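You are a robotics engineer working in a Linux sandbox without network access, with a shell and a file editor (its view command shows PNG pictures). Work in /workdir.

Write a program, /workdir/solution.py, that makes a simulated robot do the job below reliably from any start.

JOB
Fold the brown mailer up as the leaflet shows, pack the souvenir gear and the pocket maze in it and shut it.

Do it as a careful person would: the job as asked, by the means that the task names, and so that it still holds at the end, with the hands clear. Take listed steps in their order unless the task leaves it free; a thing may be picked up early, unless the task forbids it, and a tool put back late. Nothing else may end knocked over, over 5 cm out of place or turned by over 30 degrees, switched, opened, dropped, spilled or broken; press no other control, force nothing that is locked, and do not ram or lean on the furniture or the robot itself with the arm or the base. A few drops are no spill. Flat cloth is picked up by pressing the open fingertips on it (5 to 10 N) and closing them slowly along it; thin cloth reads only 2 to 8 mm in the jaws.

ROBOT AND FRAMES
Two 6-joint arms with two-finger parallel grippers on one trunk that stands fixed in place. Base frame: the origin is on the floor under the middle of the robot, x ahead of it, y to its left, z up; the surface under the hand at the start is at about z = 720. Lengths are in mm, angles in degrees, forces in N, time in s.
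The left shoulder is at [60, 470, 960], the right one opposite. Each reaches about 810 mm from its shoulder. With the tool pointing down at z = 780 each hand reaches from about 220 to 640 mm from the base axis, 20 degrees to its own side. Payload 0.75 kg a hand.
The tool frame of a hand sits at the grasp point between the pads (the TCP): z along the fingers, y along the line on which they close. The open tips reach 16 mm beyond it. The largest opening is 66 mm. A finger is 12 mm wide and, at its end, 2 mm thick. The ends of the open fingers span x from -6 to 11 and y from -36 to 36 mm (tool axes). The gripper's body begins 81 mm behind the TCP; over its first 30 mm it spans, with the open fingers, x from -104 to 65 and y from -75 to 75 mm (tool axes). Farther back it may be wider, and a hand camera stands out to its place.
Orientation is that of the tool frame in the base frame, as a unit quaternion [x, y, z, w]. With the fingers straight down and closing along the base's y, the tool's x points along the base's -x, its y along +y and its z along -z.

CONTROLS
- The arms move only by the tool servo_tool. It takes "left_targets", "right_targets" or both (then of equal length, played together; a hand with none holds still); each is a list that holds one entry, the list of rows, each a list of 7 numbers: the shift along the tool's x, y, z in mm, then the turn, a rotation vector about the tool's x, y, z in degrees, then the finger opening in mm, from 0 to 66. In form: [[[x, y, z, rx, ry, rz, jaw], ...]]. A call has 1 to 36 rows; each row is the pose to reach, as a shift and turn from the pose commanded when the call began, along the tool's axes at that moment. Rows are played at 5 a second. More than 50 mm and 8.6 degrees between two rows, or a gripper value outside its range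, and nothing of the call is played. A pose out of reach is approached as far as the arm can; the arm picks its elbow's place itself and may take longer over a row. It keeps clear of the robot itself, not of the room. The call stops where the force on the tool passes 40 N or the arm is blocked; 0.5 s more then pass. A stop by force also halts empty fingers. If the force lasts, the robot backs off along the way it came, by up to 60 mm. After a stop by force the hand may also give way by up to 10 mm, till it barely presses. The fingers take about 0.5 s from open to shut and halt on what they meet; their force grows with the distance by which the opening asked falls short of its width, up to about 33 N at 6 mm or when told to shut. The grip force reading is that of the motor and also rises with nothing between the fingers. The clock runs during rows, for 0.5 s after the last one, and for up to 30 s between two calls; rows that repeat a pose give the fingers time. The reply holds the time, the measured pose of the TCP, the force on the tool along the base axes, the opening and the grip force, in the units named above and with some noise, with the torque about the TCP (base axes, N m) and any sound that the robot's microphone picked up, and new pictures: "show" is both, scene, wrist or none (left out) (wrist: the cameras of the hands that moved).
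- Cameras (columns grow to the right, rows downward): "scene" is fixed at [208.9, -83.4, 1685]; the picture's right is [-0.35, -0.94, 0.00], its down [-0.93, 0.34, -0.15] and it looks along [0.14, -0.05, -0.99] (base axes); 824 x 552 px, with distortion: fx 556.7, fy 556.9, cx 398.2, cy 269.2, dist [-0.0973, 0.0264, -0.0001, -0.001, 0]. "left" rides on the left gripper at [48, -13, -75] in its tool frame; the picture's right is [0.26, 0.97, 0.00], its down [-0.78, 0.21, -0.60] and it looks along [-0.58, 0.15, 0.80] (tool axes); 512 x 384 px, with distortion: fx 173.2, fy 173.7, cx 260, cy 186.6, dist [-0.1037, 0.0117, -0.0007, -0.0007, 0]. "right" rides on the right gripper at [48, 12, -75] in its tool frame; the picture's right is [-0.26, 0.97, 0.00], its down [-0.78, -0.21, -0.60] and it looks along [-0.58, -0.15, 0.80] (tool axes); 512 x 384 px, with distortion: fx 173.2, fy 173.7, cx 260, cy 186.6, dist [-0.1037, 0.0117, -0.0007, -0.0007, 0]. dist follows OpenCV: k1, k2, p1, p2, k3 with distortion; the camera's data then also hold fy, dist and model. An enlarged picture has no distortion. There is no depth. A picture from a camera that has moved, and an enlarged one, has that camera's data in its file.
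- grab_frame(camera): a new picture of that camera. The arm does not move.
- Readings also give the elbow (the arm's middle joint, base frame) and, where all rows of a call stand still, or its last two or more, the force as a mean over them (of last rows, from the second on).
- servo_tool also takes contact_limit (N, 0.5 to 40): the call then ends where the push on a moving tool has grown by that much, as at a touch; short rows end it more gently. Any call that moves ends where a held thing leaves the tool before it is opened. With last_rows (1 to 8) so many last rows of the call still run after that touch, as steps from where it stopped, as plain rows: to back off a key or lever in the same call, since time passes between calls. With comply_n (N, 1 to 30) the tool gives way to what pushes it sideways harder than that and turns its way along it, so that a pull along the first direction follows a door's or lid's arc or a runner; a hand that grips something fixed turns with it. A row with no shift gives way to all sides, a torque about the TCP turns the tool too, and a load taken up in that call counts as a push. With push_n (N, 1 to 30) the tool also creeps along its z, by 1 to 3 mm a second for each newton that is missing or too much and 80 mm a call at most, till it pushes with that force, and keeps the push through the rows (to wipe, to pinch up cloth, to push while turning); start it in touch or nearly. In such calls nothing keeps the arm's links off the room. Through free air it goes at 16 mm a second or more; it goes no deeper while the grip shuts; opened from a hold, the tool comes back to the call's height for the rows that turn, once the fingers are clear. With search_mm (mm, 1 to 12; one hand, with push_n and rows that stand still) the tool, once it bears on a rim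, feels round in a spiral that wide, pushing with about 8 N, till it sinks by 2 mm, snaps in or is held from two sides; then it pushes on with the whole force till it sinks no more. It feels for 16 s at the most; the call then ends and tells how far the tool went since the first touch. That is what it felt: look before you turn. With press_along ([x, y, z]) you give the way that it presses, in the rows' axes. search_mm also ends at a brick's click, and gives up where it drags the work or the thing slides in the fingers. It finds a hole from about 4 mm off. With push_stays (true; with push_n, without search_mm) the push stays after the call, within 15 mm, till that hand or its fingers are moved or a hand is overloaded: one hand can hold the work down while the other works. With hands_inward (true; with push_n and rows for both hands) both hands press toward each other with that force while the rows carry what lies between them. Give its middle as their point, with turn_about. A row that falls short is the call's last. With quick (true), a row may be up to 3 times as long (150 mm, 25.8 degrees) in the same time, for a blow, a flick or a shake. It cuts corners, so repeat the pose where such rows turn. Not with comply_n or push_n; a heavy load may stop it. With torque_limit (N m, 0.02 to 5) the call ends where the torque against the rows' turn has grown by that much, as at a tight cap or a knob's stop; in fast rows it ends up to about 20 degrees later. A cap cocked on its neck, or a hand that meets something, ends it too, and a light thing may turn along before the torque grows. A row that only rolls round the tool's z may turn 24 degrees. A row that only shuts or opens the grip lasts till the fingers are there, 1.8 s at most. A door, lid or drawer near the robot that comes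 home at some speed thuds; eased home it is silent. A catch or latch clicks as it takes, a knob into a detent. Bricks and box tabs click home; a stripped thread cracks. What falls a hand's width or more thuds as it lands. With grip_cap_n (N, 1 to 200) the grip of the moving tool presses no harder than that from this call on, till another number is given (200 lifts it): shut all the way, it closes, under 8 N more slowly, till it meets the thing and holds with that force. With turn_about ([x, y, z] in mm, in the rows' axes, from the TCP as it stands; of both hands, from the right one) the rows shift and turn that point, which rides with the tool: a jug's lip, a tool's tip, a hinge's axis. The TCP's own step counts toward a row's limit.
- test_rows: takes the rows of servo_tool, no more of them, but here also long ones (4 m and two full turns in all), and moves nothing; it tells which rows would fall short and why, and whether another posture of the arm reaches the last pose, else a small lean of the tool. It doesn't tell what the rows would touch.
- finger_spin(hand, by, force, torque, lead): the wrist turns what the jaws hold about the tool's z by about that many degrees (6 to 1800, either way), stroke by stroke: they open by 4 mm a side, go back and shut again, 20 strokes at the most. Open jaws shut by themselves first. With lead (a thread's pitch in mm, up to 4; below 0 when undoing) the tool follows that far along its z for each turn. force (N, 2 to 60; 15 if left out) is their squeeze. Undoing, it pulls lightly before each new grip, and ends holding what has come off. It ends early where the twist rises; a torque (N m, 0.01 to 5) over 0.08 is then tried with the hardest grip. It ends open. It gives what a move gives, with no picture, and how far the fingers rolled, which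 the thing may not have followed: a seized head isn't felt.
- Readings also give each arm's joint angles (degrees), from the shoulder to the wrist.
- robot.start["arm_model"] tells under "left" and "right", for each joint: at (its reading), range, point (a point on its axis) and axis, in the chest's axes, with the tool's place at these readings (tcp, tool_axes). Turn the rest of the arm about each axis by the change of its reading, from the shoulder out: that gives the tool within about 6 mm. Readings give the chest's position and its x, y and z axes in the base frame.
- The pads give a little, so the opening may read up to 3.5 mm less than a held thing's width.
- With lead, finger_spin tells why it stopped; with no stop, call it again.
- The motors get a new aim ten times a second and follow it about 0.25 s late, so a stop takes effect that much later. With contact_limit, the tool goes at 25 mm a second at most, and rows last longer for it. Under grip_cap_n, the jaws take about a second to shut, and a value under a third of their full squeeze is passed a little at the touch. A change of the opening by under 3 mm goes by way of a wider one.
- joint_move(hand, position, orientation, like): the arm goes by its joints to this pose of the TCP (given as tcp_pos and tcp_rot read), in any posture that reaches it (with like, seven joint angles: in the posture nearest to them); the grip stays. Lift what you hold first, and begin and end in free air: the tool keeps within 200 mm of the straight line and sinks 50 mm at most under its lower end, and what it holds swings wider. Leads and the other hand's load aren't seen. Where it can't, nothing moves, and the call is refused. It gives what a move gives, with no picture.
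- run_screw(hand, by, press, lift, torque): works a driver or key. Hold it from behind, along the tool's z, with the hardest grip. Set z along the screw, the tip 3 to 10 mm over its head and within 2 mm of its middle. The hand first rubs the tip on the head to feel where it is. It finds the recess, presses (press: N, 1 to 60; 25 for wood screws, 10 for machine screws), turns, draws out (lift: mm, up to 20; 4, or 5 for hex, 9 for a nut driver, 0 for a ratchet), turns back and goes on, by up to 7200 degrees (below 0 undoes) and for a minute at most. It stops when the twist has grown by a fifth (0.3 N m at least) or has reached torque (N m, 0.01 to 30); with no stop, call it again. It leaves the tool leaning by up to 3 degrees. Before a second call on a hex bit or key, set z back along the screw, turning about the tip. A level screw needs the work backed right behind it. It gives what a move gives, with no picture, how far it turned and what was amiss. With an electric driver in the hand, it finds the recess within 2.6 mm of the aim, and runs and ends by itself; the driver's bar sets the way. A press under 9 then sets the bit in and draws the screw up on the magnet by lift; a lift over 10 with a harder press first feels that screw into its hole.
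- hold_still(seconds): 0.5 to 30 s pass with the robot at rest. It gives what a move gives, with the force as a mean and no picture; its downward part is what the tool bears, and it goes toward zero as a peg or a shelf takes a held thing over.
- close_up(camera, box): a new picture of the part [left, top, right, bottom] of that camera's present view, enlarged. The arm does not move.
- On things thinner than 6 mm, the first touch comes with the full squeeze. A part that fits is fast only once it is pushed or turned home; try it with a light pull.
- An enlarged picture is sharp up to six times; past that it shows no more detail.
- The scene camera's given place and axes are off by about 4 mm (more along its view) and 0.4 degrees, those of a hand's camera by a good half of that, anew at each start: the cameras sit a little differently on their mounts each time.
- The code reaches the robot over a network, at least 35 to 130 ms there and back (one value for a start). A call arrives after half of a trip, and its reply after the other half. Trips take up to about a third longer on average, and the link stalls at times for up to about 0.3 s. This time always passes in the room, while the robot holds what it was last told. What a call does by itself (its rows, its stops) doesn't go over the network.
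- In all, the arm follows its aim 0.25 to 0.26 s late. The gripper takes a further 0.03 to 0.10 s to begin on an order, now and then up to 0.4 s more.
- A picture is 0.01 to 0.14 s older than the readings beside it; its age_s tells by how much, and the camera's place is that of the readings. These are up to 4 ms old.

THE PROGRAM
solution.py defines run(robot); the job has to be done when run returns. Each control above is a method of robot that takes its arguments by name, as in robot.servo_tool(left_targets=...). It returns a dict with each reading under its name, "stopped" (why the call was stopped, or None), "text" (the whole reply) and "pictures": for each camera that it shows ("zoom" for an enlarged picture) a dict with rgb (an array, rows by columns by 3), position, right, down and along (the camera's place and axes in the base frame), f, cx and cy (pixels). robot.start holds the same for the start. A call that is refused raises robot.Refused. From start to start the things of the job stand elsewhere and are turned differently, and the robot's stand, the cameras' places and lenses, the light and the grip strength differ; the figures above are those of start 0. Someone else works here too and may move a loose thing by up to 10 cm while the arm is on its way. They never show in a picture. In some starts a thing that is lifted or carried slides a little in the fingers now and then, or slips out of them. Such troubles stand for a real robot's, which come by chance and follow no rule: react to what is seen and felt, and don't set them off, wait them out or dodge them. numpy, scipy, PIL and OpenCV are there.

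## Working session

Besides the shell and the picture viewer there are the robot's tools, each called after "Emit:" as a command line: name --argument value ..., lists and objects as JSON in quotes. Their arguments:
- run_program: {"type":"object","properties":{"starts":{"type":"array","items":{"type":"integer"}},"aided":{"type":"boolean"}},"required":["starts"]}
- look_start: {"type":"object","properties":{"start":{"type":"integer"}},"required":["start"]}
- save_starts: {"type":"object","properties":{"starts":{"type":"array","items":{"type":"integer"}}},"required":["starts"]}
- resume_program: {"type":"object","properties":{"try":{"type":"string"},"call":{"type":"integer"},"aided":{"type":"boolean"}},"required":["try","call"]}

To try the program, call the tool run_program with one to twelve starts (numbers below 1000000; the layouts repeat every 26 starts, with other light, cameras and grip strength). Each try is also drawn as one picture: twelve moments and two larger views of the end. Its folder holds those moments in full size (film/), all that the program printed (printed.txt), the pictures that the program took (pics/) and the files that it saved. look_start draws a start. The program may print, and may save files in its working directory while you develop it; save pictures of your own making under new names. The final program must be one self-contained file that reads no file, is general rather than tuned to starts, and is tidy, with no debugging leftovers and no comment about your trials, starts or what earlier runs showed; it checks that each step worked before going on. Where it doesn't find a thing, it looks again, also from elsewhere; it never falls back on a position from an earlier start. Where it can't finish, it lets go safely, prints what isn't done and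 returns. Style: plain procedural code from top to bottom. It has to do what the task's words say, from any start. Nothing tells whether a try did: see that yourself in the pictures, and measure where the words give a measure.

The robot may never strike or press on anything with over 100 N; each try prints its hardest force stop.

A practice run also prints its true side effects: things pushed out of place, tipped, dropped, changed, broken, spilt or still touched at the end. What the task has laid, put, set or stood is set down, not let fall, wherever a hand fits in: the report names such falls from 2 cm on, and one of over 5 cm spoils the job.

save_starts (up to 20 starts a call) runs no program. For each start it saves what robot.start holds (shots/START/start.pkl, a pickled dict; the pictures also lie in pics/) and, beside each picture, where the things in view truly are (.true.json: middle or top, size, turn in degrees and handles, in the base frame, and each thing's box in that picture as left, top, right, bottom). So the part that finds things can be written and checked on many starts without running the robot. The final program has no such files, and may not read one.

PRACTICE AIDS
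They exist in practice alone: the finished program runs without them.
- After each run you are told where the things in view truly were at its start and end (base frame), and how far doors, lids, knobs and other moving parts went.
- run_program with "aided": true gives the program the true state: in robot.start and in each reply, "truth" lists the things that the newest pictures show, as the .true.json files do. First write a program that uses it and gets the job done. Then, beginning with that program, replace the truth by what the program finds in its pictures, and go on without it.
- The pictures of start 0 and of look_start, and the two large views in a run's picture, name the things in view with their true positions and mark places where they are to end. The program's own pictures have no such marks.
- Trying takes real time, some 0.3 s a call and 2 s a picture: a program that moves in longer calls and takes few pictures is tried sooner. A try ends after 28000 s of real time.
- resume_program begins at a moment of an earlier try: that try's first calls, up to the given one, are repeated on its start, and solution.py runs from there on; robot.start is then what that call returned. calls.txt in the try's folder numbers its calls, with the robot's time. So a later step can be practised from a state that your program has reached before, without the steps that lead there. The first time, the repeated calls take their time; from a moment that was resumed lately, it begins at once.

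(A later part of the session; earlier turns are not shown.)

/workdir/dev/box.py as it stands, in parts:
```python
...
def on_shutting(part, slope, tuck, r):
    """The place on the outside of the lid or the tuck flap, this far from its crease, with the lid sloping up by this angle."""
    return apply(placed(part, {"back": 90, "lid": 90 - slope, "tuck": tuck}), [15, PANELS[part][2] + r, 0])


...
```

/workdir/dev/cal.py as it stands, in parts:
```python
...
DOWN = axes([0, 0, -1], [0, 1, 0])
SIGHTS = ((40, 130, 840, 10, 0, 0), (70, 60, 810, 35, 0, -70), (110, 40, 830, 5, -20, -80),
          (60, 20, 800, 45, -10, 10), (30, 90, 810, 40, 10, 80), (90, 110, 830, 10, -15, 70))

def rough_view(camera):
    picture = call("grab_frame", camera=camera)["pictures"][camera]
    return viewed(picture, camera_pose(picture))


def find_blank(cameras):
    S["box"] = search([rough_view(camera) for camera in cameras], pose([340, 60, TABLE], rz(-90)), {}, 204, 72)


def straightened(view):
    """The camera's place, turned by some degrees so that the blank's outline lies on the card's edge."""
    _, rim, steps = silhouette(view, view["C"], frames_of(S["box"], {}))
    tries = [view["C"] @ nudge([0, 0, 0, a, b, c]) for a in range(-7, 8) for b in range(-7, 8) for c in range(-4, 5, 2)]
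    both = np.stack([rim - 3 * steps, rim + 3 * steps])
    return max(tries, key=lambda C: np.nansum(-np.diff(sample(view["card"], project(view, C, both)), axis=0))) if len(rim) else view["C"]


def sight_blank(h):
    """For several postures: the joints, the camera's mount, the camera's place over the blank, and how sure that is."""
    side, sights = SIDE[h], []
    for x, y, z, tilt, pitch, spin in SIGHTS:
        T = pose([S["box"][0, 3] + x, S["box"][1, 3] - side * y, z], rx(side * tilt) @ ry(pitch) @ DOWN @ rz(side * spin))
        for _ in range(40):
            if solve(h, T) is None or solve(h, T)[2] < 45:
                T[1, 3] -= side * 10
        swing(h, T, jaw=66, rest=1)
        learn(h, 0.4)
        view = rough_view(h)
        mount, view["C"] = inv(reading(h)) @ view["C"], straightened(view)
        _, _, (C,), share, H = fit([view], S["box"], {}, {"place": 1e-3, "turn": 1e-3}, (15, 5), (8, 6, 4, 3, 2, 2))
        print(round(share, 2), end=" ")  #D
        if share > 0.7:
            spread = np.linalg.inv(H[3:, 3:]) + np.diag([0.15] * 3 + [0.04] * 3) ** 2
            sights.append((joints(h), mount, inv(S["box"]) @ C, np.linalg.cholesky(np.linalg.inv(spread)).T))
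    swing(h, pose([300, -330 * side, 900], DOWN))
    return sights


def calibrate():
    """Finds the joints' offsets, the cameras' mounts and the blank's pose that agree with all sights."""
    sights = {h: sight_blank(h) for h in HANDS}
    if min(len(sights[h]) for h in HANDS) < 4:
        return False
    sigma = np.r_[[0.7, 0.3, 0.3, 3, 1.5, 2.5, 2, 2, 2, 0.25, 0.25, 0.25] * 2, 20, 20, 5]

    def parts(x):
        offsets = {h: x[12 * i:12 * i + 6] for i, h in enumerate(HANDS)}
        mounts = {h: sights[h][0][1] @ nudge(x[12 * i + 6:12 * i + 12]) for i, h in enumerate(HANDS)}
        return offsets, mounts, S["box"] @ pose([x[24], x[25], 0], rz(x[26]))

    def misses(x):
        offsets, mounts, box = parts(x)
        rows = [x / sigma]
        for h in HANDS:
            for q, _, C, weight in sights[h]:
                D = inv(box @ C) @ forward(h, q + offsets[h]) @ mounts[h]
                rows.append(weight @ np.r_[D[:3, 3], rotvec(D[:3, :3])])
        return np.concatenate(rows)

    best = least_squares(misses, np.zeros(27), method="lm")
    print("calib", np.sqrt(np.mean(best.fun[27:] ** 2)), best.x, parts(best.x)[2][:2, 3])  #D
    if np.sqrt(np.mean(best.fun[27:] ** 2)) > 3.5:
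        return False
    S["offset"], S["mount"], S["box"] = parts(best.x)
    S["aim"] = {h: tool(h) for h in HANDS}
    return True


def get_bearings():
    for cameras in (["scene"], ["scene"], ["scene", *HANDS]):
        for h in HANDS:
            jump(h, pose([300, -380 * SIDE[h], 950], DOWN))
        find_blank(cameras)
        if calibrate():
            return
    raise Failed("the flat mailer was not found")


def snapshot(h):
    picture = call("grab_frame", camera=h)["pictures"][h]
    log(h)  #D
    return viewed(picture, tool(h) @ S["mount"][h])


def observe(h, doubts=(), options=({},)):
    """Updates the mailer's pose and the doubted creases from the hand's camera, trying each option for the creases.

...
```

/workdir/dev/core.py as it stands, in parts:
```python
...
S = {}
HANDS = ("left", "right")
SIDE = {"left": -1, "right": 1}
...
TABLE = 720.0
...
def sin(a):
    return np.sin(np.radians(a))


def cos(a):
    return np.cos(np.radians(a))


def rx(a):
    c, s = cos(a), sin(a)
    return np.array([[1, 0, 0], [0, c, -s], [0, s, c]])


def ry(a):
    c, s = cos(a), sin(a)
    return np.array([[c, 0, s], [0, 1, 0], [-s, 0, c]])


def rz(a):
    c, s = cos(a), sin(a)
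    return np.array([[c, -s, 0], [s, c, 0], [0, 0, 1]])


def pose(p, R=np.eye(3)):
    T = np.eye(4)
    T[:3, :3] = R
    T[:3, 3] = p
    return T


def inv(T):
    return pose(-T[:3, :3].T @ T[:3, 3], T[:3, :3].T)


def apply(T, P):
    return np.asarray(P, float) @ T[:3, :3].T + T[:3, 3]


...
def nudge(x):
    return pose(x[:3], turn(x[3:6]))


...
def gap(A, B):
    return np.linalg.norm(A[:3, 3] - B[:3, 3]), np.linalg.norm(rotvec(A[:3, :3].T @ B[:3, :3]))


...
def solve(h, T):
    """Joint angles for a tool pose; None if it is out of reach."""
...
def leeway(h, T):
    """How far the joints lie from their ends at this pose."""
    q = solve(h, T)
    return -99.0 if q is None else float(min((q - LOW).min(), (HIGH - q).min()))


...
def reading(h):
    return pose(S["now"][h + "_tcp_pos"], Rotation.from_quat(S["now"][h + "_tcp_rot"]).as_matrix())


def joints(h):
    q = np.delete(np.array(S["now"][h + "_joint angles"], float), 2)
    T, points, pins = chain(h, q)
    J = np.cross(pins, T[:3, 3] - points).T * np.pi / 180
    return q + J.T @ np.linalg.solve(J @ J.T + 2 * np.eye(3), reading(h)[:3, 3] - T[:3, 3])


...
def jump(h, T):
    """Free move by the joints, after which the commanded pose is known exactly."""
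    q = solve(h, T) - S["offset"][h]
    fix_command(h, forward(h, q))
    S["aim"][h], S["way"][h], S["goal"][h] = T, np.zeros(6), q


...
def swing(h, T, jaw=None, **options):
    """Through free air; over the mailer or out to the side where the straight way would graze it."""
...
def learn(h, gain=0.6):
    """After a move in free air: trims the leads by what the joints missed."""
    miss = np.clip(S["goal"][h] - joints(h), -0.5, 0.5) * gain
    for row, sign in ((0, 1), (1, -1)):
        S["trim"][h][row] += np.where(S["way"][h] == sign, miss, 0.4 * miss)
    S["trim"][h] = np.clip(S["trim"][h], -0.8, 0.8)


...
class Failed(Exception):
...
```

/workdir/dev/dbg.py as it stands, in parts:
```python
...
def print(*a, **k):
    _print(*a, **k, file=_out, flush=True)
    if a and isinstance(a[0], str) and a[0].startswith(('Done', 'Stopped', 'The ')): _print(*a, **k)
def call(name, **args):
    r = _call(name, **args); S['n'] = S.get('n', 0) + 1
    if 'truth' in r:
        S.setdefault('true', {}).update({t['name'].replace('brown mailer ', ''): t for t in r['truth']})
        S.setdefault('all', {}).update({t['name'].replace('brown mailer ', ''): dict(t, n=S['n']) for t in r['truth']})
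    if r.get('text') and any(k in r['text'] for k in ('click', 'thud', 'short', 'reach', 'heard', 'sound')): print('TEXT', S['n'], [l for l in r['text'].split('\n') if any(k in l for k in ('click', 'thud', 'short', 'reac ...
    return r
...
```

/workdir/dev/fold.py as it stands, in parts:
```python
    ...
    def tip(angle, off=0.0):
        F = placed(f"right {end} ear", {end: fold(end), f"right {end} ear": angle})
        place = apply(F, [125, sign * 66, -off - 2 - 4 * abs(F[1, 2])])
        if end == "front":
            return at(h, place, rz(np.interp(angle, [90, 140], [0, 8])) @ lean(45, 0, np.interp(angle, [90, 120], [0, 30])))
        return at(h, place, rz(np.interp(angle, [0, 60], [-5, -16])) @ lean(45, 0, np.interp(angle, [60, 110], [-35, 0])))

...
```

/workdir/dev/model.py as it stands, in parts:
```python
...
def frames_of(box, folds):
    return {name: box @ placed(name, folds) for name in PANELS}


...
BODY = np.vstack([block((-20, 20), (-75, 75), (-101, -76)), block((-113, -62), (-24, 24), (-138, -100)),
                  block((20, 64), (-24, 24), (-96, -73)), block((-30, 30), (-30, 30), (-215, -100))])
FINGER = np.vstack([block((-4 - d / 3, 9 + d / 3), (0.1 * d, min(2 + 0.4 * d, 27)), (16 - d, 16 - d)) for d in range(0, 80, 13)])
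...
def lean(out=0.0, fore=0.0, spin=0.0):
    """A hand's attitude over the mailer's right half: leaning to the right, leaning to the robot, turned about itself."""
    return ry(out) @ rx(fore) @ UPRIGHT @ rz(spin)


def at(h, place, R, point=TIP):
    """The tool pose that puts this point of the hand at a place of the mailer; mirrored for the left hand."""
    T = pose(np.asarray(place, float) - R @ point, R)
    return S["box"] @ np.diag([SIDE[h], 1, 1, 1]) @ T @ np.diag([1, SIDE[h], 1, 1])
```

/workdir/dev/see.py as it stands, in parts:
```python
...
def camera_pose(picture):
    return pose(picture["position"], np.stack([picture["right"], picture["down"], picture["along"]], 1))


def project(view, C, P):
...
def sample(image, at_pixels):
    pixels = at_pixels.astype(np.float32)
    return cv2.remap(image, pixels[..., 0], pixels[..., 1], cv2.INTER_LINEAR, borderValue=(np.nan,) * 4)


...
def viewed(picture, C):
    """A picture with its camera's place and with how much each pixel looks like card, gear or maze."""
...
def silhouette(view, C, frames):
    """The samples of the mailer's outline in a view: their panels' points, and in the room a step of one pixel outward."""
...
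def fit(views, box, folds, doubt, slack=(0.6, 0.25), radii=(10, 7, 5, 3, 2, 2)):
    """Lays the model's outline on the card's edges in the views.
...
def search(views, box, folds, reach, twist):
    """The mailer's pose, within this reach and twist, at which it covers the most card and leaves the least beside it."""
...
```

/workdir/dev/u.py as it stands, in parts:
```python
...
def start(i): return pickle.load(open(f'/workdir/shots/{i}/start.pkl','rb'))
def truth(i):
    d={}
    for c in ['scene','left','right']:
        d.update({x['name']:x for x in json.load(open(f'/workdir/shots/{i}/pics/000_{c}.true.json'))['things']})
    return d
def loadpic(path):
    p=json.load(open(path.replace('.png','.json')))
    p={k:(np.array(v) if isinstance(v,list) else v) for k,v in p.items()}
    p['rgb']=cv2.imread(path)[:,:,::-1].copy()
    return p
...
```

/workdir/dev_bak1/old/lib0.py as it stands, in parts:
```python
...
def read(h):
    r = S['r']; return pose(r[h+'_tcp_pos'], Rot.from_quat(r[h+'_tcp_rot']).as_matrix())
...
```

```bash
cd /workdir/dev; cat > t17.py <<'EOF'
from ov import *
S.update(offset={h:np.zeros(6) for h in HANDS},folds={}); S['box']=pose([345,40,720],rz(-90))
def plat(T,jaw=66):
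    finger = FINGER + [0, jaw / 2, 0]
    P0=np.vstack([BODY, finger, finger * [1, -1, 1]]); P=apply(T,P0); d=np.maximum(P[:,0]-178,P[:,2]-856); i=d.argmin()
    return round(d[i])
def astride(h, slope, r, tuck=None, reach=35):
    rear = on_shutting("lid", slope, 0, r)
    span = np.array([0, -66.0, 0]) if tuck is None else on_shutting("tuck", slope, tuck, reach) - rear
    jaw = np.linalg.norm(span)
    return at(h, rear, rx(np.degrees(np.arctan2(-span[2], -span[1]))) @ lean(8, 0, -90), (6, -jaw / 2, 16)), jaw, np.degrees(np.arctan2(-span[2], -span[1])), rear+span
for st in [(36,68,62),(36,65,90),(36,65,118),(30,65,118),(24,65,116),(22,65,112),(21,65,104),(21,65,96),(20,65,86),(19,65,74),None,
   (36,65,118,33),(32,65,118,32),(28,65,118,30),(25,65,116,28),(22,65,113,26),(19,65,109,23),(16,65,105,19),(13,65,100,15),(12,65,85,14),(12,65,60,14)]:
    if st is None: print(); continue
    T,jaw,tilt,front=astride('left',*st); tip=on_shutting('tuck',st[0],st[2],53)
    print(st,'jaw %.0f tilt %.0f'%(jaw,tilt),'front',front[1:].round(),'tucktip',tip[1:].round(),'plat',plat(T,jaw),'leeway %.0f'%leeway('left',T))
EOF
python3 t17.py
```

```text
(36, 68, 62) jaw 60 tilt -4 front [-62. 106.] tucktip [-78.  98.] plat 67 leeway 36
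(36, 65, 90) jaw 52 tilt 8 front [-51.  92.] tucktip [-62.  78.] plat 53 leeway 38
(36, 65, 118) jaw 39 tilt 21 front [-36.  85.] tucktip [-38.  68.] plat 38 leeway 35
(30, 65, 118) jaw 39 tilt 27 front [-38.  76.] tucktip [-39.  58.] plat 25 leeway 33
(24, 65, 116) jaw 40 tilt 32 front [-40.  67.] tucktip [-40.  49.] plat 17 leeway 33
(22, 65, 112) jaw 42 tilt 32 front [-43.  63.] tucktip [-43.  45.] plat 15 leeway 33
(21, 65, 104) jaw 46 tilt 29 front [-48.  62.] tucktip [-50.  44.] plat 15 leeway 32
(21, 65, 96) jaw 50 tilt 26 front [-53.  63.] tucktip [-57.  46.] plat 17 leeway 32
(20, 65, 86) jaw 54 tilt 22 front [-58.  63.] tucktip [-66.  47.] plat 20 leeway 33
(19, 65, 74) jaw 59 tilt 17 front [-65.  65.] tucktip [-75.  51.] plat 25 leeway 34

(36, 65, 118, 33) jaw 38 tilt 18 front [-36.  87.] tucktip [-38.  68.] plat 42 leeway 37
(32, 65, 118, 32) jaw 38 tilt 21 front [-37.  82.] tucktip [-39.  61.] plat 36 leeway 35
(28, 65, 118, 30) jaw 37 tilt 22 front [-39.  78.] tucktip [-39.  55.] plat 31 leeway 34
(25, 65, 116, 28) jaw 37 tilt 22 front [-40.  75.] tucktip [-40.  50.] plat 30 leeway 34
(22, 65, 113, 26) jaw 38 tilt 21 front [-43.  72.] tucktip [-42.  45.] plat 29 leeway 34
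(19, 65, 109, 23) jaw 38 tilt 19 front [-45.  70.] tucktip [-45.  40.] plat 31 leeway 34
(16, 65, 105, 19) jaw 38 tilt 15 front [-47.  69.] tucktip [-47.  35.] plat 35 leeway 35
(13, 65, 100, 15) jaw 39 tilt 12 front [-49.  68.] tucktip [-51.  30.] plat 40 leeway 37
(12, 65, 85, 14) jaw 42 tilt 9 front [-52.  68.] tucktip [-64.  31.] plat 43 leeway 36
(12, 65, 60, 14) jaw 46 tilt 4 front [-57.  72.] tucktip [-83.  43.] plat 50 leeway 35
```

```bash
cd /workdir/dev; python3 - <<'EOF'
def sub(f,a,b,n=1):
    s=open(f).read(); assert s.count(a)>=1,(f,a); assert n==0 or s.count(a)==n,(f,a,s.count(a)); open(f,'w').write(s.replace(a,b))
s=open('cal.py').read()
i=s.index('def rough_view'); j=s.index('def calibrate')
s=s[:i]+'''def rough_view(camera):
    picture = call("grab_frame", camera=camera)["pictures"][camera]
    return viewed(picture, camera_pose(picture))


def straightened(view, box):
    """The view with its camera turned by some degrees so that the blank's outline lies on the card's edge."""
    _, rim, steps = silhouette(view, view["C"], frames_of(box, {}))
    if not len(rim):
        return view
    tries = [view["C"] @ nudge([0, 0, 0, a, b, c]) for a in range(-7, 8) for b in range(-7, 8) for c in range(-4, 5, 2)]
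    both = np.stack([rim - 3 * steps, rim + 3 * steps])
    return {**view, "C": max(tries, key=lambda C: np.nansum(-np.diff(sample(view["card"], project(view, C, both)), axis=0)))}


def sight(view):
    """The camera's place over the blank and how sure that is; None if the blank is not made out."""
    for reach in (0, 60):
        box = search([view], S["box"], {}, reach, 12) if reach else S["box"]
        _, _, (C,), share, H = fit([straightened(view, box)], box, {}, {"place": 1e-3, "turn": 1e-3}, (15, 5), (10, 8, 6, 4, 3, 2, 2))
        print(round(share, 2), end=" ")  #D
        if share > 0.78:
            S["box"] = pose([*(view["C"][:2, 3] - C[:2, 3]), 0]) @ box
            spread = np.linalg.inv(H[3:, 3:]) + np.diag([0.15] * 3 + [0.04] * 3) ** 2
            return inv(box) @ C, np.linalg.cholesky(np.linalg.inv(spread)).T
    return None


def sight_blank(h):
    """For several postures: the joints, the camera's mount, the camera's place over the blank, and how sure that is."""
    side, sights = SIDE[h], []
    for x, y, z, tilt, pitch, spin in SIGHTS:
        T = pose([S["box"][0, 3] + x, S["box"][1, 3] - side * y, z], rx(side * tilt) @ ry(pitch) @ DOWN @ rz(side * spin))
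        for _ in range(40):
            if solve(h, T) is None or solve(h, T)[2] < 45:
                T[1, 3] -= side * 10
        swing(h, T, jaw=66, rest=1)
        learn(h, 0.4)
        view = rough_view(h)
        seen = sight(view)
        if seen:
            sights.append((joints(h), inv(reading(h)) @ view["C"], *seen))
    swing(h, pose([300, -330 * side, 900], DOWN))
    return sights


'''+s[j:]
i=s.index('def get_bearings'); j=s.index('def snapshot')
s=s[:i]+'''def get_bearings():
    """Finds the blank roughly in the hands' first pictures, else from other places, and calibrates the arms on it."""
    views = [viewed(picture, camera_pose(picture)) for h, picture in S["robot"].start["pictures"].items() if h in HANDS]
    for places in ((), ((320, 60, 1000),), ((280, 160, 980), (400, -20, 960))):
        for h in HANDS:
            jump(h, pose([300, -380 * SIDE[h], 950], DOWN))
        for h in HANDS:
            for x, y, z in places:
                swing(h, pose([x, -y * SIDE[h], z], DOWN), rest=1)
                views.append(rough_view(h))
                swing(h, pose([300, -380 * SIDE[h], 950], DOWN))
        S["box"], views = search(views, pose([340, 60, TABLE], rz(-90)), {}, 204, 72), []
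        if calibrate():
            return
    raise Failed("the flat mailer was not found")


'''+s[j:]
open('cal.py','w').write(s)
EOF
cat > t18.py <<'EOF'
from ov import *
import u, multiprocessing as mp
def job(a):
    run,seed=a
    d='/workdir/runs/'+run; i=int(run.split('start')[1]); m=u.truth(i)['brown mailer']
    true=pose([*m['centre'][:2],TABLE],rz(m['yaw']))
    rng=np.random.default_rng(seed+i); a=rng.uniform(0,360)
    S['box']=pose([36*cos(a),36*sin(a),0])@true@pose([0,0,0],rz(rng.choice([-6,6])))
    files=sorted((f for f in glob.glob(f'{d}/pics/*t.png') if not os.path.basename(f).startswith('000')), key=lambda f:int(os.path.basename(f).split('_')[0]))[:12]
    out=''
    for f in files:
        p=loadpic(f); r=sight(viewed(p,camera_pose(p))); out+=' %s%2.0f'%('+' if r else '-',gap(S['box'],true)[0])
    return run+out
if __name__=='__main__':
    for r in mp.Pool().map(job,[(r,0) for r in ['063_start0','063_start3','063_start7','063_start11','064_start1','064_start2','064_start4','064_start6','064_start9','064_start16','064_start18','064_start25']]): print(r)
EOF
time python3 t18.py
```

```text
063_start0 + 9 +14 +15 + 4 + 7 + 8 +12 +14 +13 + 4 + 9 + 9
063_start3 +15 +19 +15 + 5 + 7 + 7 + 8 + 9 +18 +11 +12 +13
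063_start7 +13 +15 + 9 + 7 +11 + 7 +20 +18 +24 +10 +18 +20
063_start11 +14 +15 + 6 +13 +18 +11 +11 +11 +18 + 0 +11 +14
064_start1 +12 +12 +17 + 8 +14 -14 +31 +28 +34 +25 +27 +29
064_start2 +16 +13 +10 + 9 +15 +12 +12 +14 +13 + 2 +10 +11
064_start4 +13 +10 + 8 +10 +18 +18 +12 +15 + 8 +12 +16 + 8
064_start6 + 5 +10 +18 +20 +20 +20 -20 -20 +14 + 7 +15 +15
064_start9 +13 +16 +14 + 3 + 8 + 6 +10 +12 +10 + 8 +13 +10
064_start16 +12 +11 + 6 + 6 +15 +12 +15 +16 +15 +13 +16 + 9
064_start18 +17 +19 +13 +10 +13 +11 +16 +18 +13 +15 +19 +12
064_start25 +18 +14 + 6 +16 +27 +20 +12 +15 +23 + 3 + 9 +12
real	0m54.751s
user	1m42.878s
sys	0m0.803s
```

```bash
cd /workdir; ls; ls dev; wc -l dev/*.py | tail -50; cat dev/mk.sh; cat dev/core.py
```

```text
dev
dev_bak1
pics
runs
shots
solution.py
start0
act.py
act2.py
box.py
cal.pkl
cal.py
cal1.py
core.py
dbg.py
dry.py
fold.py
lg.py
main.py
mk.sh
model.py
old
ov.py
p10.py
p11.py
p12.py
p13.py
p6.py
p7.py
p8.py
p9.py
plan.py
pr.sh
r1.py
r2.py
r3.py
see.py
show.py
sm.sh
t10.py
t11.py
t12.py
t13.py
t14.py
t15.py
t16.py
t17.py
t18.py
u.py
   269 dev/act.py
    94 dev/act2.py
   312 dev/box.py
   124 dev/cal.py
    32 dev/cal1.py
   340 dev/core.py
    49 dev/dbg.py
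    39 dev/dry.py
   178 dev/fold.py
     7 dev/lg.py
    77 dev/main.py
    96 dev/model.py
    25 dev/ov.py
     8 dev/p10.py
    33 dev/p11.py
    14 dev/p12.py
    17 dev/p13.py
    13 dev/p6.py
    17 dev/p7.py
    11 dev/p8.py
     9 dev/p9.py
    85 dev/plan.py
    24 dev/r1.py
    14 dev/r2.py
    32 dev/r3.py
   203 dev/see.py
    10 dev/show.py
    10 dev/t10.py
    14 dev/t11.py
    14 dev/t12.py
    19 dev/t13.py
    26 dev/t14.py
    14 dev/t15.py
    17 dev/t16.py
    16 dev/t17.py
    15 dev/t18.py
    39 dev/u.py
  2316 total
cd /workdir/dev; cat core.py model.py see.py cal.py dbg.py act.py fold.py box.py "$@" > ../solution.py
import re

import cv2
import numpy as np
from scipy.optimize import least_squares
from scipy.spatial.transform import Rotation

S = {}
HANDS = ("left", "right")
SIDE = {"left": -1, "right": 1}
OTHER = {"left": "right", "right": "left"}
TABLE = 720.0


# ---------------------------------------------------------------- poses

def sin(a):
    return np.sin(np.radians(a))


def cos(a):
    return np.cos(np.radians(a))


def rx(a):
    c, s = cos(a), sin(a)
    return np.array([[1, 0, 0], [0, c, -s], [0, s, c]])


def ry(a):
    c, s = cos(a), sin(a)
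    return np.array([[c, 0, s], [0, 1, 0], [-s, 0, c]])


def rz(a):
    c, s = cos(a), sin(a)
    return np.array([[c, -s, 0], [s, c, 0], [0, 0, 1]])


def pose(p, R=np.eye(3)):
    T = np.eye(4)
    T[:3, :3] = R
    T[:3, 3] = p
    return T


def inv(T):
    return pose(-T[:3, :3].T @ T[:3, 3], T[:3, :3].T)


def apply(T, P):
    return np.asarray(P, float) @ T[:3, :3].T + T[:3, 3]


def rotvec(R):
    return np.degrees(cv2.Rodrigues(np.ascontiguousarray(R))[0].ravel())


def turn(v):
    return cv2.Rodrigues(np.radians(np.asarray(v, float)))[0]


def nudge(x):
    return pose(x[:3], turn(x[3:6]))


def unit(v):
    v = np.asarray(v, float)
    return v / np.linalg.norm(v)


def axes(z, y):
    z = unit(z)
    y = unit(np.asarray(y, float) - z * (np.asarray(y, float) @ z))
    return np.stack([np.cross(y, z), y, z], 1)


def blend(A, B, f):
    return pose(A[:3, 3] + (B[:3, 3] - A[:3, 3]) * f, A[:3, :3] @ turn(rotvec(A[:3, :3].T @ B[:3, :3]) * f))


def gap(A, B):
    return np.linalg.norm(A[:3, 3] - B[:3, 3]), np.linalg.norm(rotvec(A[:3, :3].T @ B[:3, :3]))


# ---------------------------------------------------------------- arm model

FLANGE = ry(90)
WRIST = 199.7
LOW = np.array([-170, -100, 12, -168, 3, -168])
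HIGH = np.array([170, 68, 172, 168, 121, 168])
GIVE = np.array([0.14, 0.26, 0.14, 0.5, 0.4, 0.5])


def chain(h, q):
    s = SIDE[h]
    shoulder = np.array([60, -470.0 * s, 960])
    R1 = rz(s * q[0])
    R2 = R1 @ ry(q[1])
    R3 = R2 @ ry(q[2] - 90)
    R4 = R3 @ rx(s * q[3])
    R5 = R4 @ ry(q[4])
    R6 = R5 @ rx(s * q[5])
    elbow = shoulder + R2 @ [60, 0, 300]
    wrist = elbow + R3[:, 0] * 300
    points = np.array([shoulder, shoulder, elbow, wrist, wrist, wrist])
    pins = np.array([s * R1[:, 2], R2[:, 1], R3[:, 1], s * R4[:, 0], R5[:, 1], s * R6[:, 0]])
    return pose(wrist + R6[:, 0] * WRIST, R6 @ FLANGE), points, pins


def forward(h, q):
    return chain(h, q)[0]


def solve(h, T):
    """Joint angles for a tool pose; None if it is out of reach."""
    s = SIDE[h]
    w = T[:3, 3] - WRIST * T[:3, 2] - [60, -470.0 * s, 960]
    r, upper = np.hypot(w[0], w[1]), np.hypot(60, 300)
    d = np.hypot(r, w[2])
    if not 60 < d < upper + 298:
        return None
    q1 = np.degrees(np.arctan2(w[1], w[0]))
    lean = np.degrees(np.arctan2(r, w[2]) - np.arccos((upper ** 2 + d * d - 300 ** 2) / (2 * upper * d)))
    q2 = lean - np.degrees(np.arctan2(60, 300))
    q3 = (np.degrees(np.arctan2(r - upper * sin(lean), w[2] - upper * cos(lean))) - q2) % 360
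    W = (rz(q1) @ ry(q2 + q3 - 90)).T @ T[:3, :3] @ FLANGE.T
    q4, q5, q6 = np.arctan2(W[1, 0], -W[2, 0]), np.arccos(np.clip(W[0, 0], -1, 1)), np.arctan2(W[0, 1], W[0, 2])
    return np.r_[s * q1, q2, q3, np.degrees([s * q4, q5, s * q6])]


def leeway(h, T):
    """How far the joints lie from their ends at this pose."""
    q = solve(h, T)
    return -99.0 if q is None else float(min((q - LOW).min(), (HIGH - q).min()))


def reachable(h, T, margin=0.0):
    return leeway(h, T) > margin


def lead(h, q, way, load):
    """How far each joint's command has to lie off its angle to move it that way: friction, sag and a push downward."""
    T, points, pins = chain(h, q)

    def torque(centre, force, n=6):
        return (np.cross((centre - points) * 1e-3, force) * pins).sum(1) * (np.arange(6) < n)

    g = np.array([0, 0, -9.81])
    weight = (torque((points[1] + points[2]) / 2, 0.8 * g, 2) + torque(0.4 * points[2] + 0.6 * points[3], 0.9 * g, 3)
              + torque(points[3] + 90 * T[:3, 2] - 15 * T[:3, 0], g))
    push = torque(apply(T, load[1]), load[0])
    friction = np.array([0.135, 0.42, 0.235, 0.17, 0.25, 0.22])
    friction += (np.abs(weight) + np.abs(weight - push)) / 2 * [0, 0.085, 0.064, 0.05, 0.2, 0]
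    sag = np.array([0.02, -0.38, -0.08, 0, -0.05, 0]) - weight * [0, 0.12, 0.057, 0.9, 0.37, 0.5]
    trim = S["trim"][h]
    return sag + GIVE * push + trim.mean(0) + way * (friction + (trim[0] - trim[1]) / 2)


# ---------------------------------------------------------------- moving

def call(name, **args):
    reply = getattr(S["robot"], name)(**args)
    S["now"].update({k: v for k, v in reply.items() if k != "pictures"})
    S["clicks"] += sum(line.count("click") for line in reply["text"].splitlines() if line.startswith("heard"))
    return reply


def reading(h):
    return pose(S["now"][h + "_tcp_pos"], Rotation.from_quat(S["now"][h + "_tcp_rot"]).as_matrix())


def joints(h):
    q = np.delete(np.array(S["now"][h + "_joint angles"], float), 2)
    T, points, pins = chain(h, q)
    J = np.cross(pins, T[:3, 3] - points).T * np.pi / 180
    return q + J.T @ np.linalg.solve(J @ J.T + 2 * np.eye(3), reading(h)[:3, 3] - T[:3, 3])


def tool(h):
    """Where the tool truly is, by the calibrated joints."""
    return forward(h, joints(h) + S["offset"][h])


def fix_command(h, C):
    """Gives the arm this commanded pose outright."""
    call("joint_move", hand=h, position=C[:3, 3].tolist(), orientation=Rotation.from_matrix(C[:3, :3]).as_quat().tolist(),
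         like=np.insert(solve(h, C), 2, 0).tolist())
    S["command"][h] = C


def jump(h, T):
    """Free move by the joints, after which the commanded pose is known exactly."""
    q = solve(h, T) - S["offset"][h]
    fix_command(h, forward(h, q))
    S["aim"][h], S["way"][h], S["goal"][h] = T, np.zeros(6), q


def stay(h):
    """After a stop: the hand is to remain where it has got to, without pressing."""
    S["load"][h] = (np.zeros(3), TIP)
    S["aim"][h], S["way"][h], S["goal"][h] = tool(h), np.zeros(6), joints(h)
    fix_command(h, forward(h, joints(h) + lead(h, joints(h), np.zeros(6), S["load"][h])))


def spaced(first, poses, step, twist=7.0):
    out = []
    for T in poses:
        d, a = gap(first, T)
        n = max(1, int(np.ceil(max(d / step, a / twist) - 1e-6)))
        out += [blend(first, T, (i + 1) / n) for i in range(n)]
        first = T
    return out


def commands(h, path):
    """Commanded poses that take the arm truly along the path; also the joints and ways they end in."""
    q, way, out, load = joints(h), S["way"][h].copy(), [], S["load"][h]
    if np.any(load[0]) and S["goal"].get(h) is not None:
        q = S["goal"][h]
    for T in path:
        if not reachable(h, T):
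            raise Failed(f"a pose is out of the {h} hand's reach")
        goal = solve(h, T) - S["offset"][h]
        if np.abs(goal - q).max() > 60:
            raise Failed(f"the {h} wrist would have to flip")
        moved = np.abs(goal - q) > 0.04
        new = np.where(moved, np.sign(goal - q), way)
        out.append([])
        if new[1] != way[1] and np.abs(goal - q)[:3].max() < 1.5:
            out[-1].append(forward(h, q + lead(h, q, new * 0.8, load)))
        q, way = np.where(moved, goal, q), new
        out[-1].append(forward(h, goal + lead(h, goal, way, load)))
    return out, q, way


def play(paths, jaws=None, rest=0, **options):
    """Runs the hands along their paths, a pose a row. Returns why it stopped, or None."""
    n = max(len(p) for p in paths.values()) + rest
    plans, openings = {}, {}
    for h, path in paths.items():
        jaw = (jaws or {}).get(h, S["jaw"][h])
        openings[h] = [jaw] * n if np.isscalar(jaw) else list(jaw) + [jaw[-1]] * (n - len(jaw))
        plans[h], S["goal"][h], S["way"][h] = commands(h, list(path) + [path[-1]] * (n - len(path)))
        S["aim"][h] = path[-1]
    rows = {h: [] for h in paths}
    last = {h: S["command"][h] for h in paths}
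    for k in range(n):
        for i in range(-max(len(plans[h][k]) for h in paths), 0):
            nxt = {h: plans[h][k][i] if -i <= len(plans[h][k]) else last[h] for h in paths}
            parts = max(int(np.ceil(max(d / 48, a / 8.3, 0.1))) for d, a in (gap(last[h], nxt[h]) for h in paths))
            for h in paths:
                rows[h] += [(blend(last[h], nxt[h], (j + 1) / parts), openings[h][k]) for j in range(parts)]
            last = nxt
    done = 0
    while done < len(next(iter(rows.values()))):
        args = dict(options)
        for h in paths:
            shifts = [(inv(S["command"][h]) @ T, jaw) for T, jaw in rows[h][done:done + 36]]
            args[h + "_targets"] = [[[*D[:3, 3].tolist(), *rotvec(D[:3, :3]).tolist(), float(jaw)] for D, jaw in shifts]]
            S["command"][h], S["jaw"][h] = rows[h][done:done + 36][-1]
        stopped = call("servo_tool", **args)["stopped"]
        if not stopped:
            done += 36
            continue
        print("stopped:", S["n"], stopped)  #D
        row = re.search(r"row (\d+)", stopped)
        if not row or "left the tool" not in stopped:
            for h in paths:
                stay(h)
            return stopped
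        done += min(int(row.group(1)), len(shifts))
        for h in paths:
            fix_command(h, rows[h][done - 1][0])
    return None


def move(h, poses, jaw=None, step=30.0, **options):
    poses = [poses] if isinstance(poses, np.ndarray) else poses
    return play({h: spaced(S["aim"][h], poses, step)}, None if jaw is None else {h: jaw}, **options)


def arc(h, poses):
    """The way through these poses by the joints, so that the wrist never has to flip."""
    angles, path = [solve(h, T) for T in poses], []
    for a, b in zip(angles, angles[1:]):
        n = int(np.abs((b - a) / [4, 4, 5, 7, 7, 8]).max()) + 1
        path += [forward(h, a + (b - a) * (i + 1) / n) for i in range(n)]
    return path


def swing(h, T, jaw=None, **options):
    """Through free air; over the mailer or out to the side where the straight way would graze it."""
    if not reachable(h, T):
        raise Failed(f"a pose is out of the {h} hand's reach")
    A, wide, ways = S["aim"][h], S["jaw"][h] if jaw is None else jaw, []
    enough = min(25, room(h, A, wide) - 2, room(h, T, wide) - 2)
    for out, up in ((0, 0), (0, 40), (50, 30), (0, 90), (70, 80), (0, 140), (130, 120)):
        vias = [pose([0, -SIDE[h] * out, up]) @ E for E in (A, T) if up]
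        path = arc(h, [A, *(E for E in vias if reachable(h, E, 3)), T])
        ways.append((min(enough, *(room(h, E, wide) for E in path)), path))
        if ways[-1][0] == enough:
            break
    if len(ways) > 1: print("detour", h, [round(w[0]) for w in ways], round(enough))  #D
    return move(h, max(ways, key=lambda way: way[0])[1], jaw, 45, **options)


def bear(h, newtons, point=(0, 0, 16), aside=(0, 0, 0), **options):
    """Makes the hand press down, and aside, with that point of it from now on."""
    S["load"][h] = (np.array([0, 0, -newtons]) + aside, point)
    return play({h: [S["aim"][h]]}, **options)


def learn(h, gain=0.6):
    """After a move in free air: trims the leads by what the joints missed."""
    miss = np.clip(S["goal"][h] - joints(h), -0.5, 0.5) * gain
    for row, sign in ((0, 1), (1, -1)):
        S["trim"][h][row] += np.where(S["way"][h] == sign, miss, 0.4 * miss)
    S["trim"][h] = np.clip(S["trim"][h], -0.8, 0.8)


def settle(h, within=0.8, tries=3):
    for _ in range(tries):
        learn(h)
        if gap(tool(h), S["aim"][h])[0] < within:
            return
        play({h: [S["aim"][h]]})


class Failed(Exception):
    pass


def begin(robot):
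    S.update(robot=robot, now={k: v for k, v in robot.start.items() if k != "pictures"}, command={}, aim={}, way={}, goal={})
    S["offset"] = {h: np.zeros(6) for h in HANDS}
    S["trim"] = {h: np.zeros((2, 6)) for h in HANDS}
    S.update(folds={}, items={}, holder=None, locked=[], clicks=0)
    S["jaw"] = {h: 66.0 for h in HANDS}
    S["load"] = {h: (np.zeros(3), (0, 0, 16)) for h in HANDS}
```

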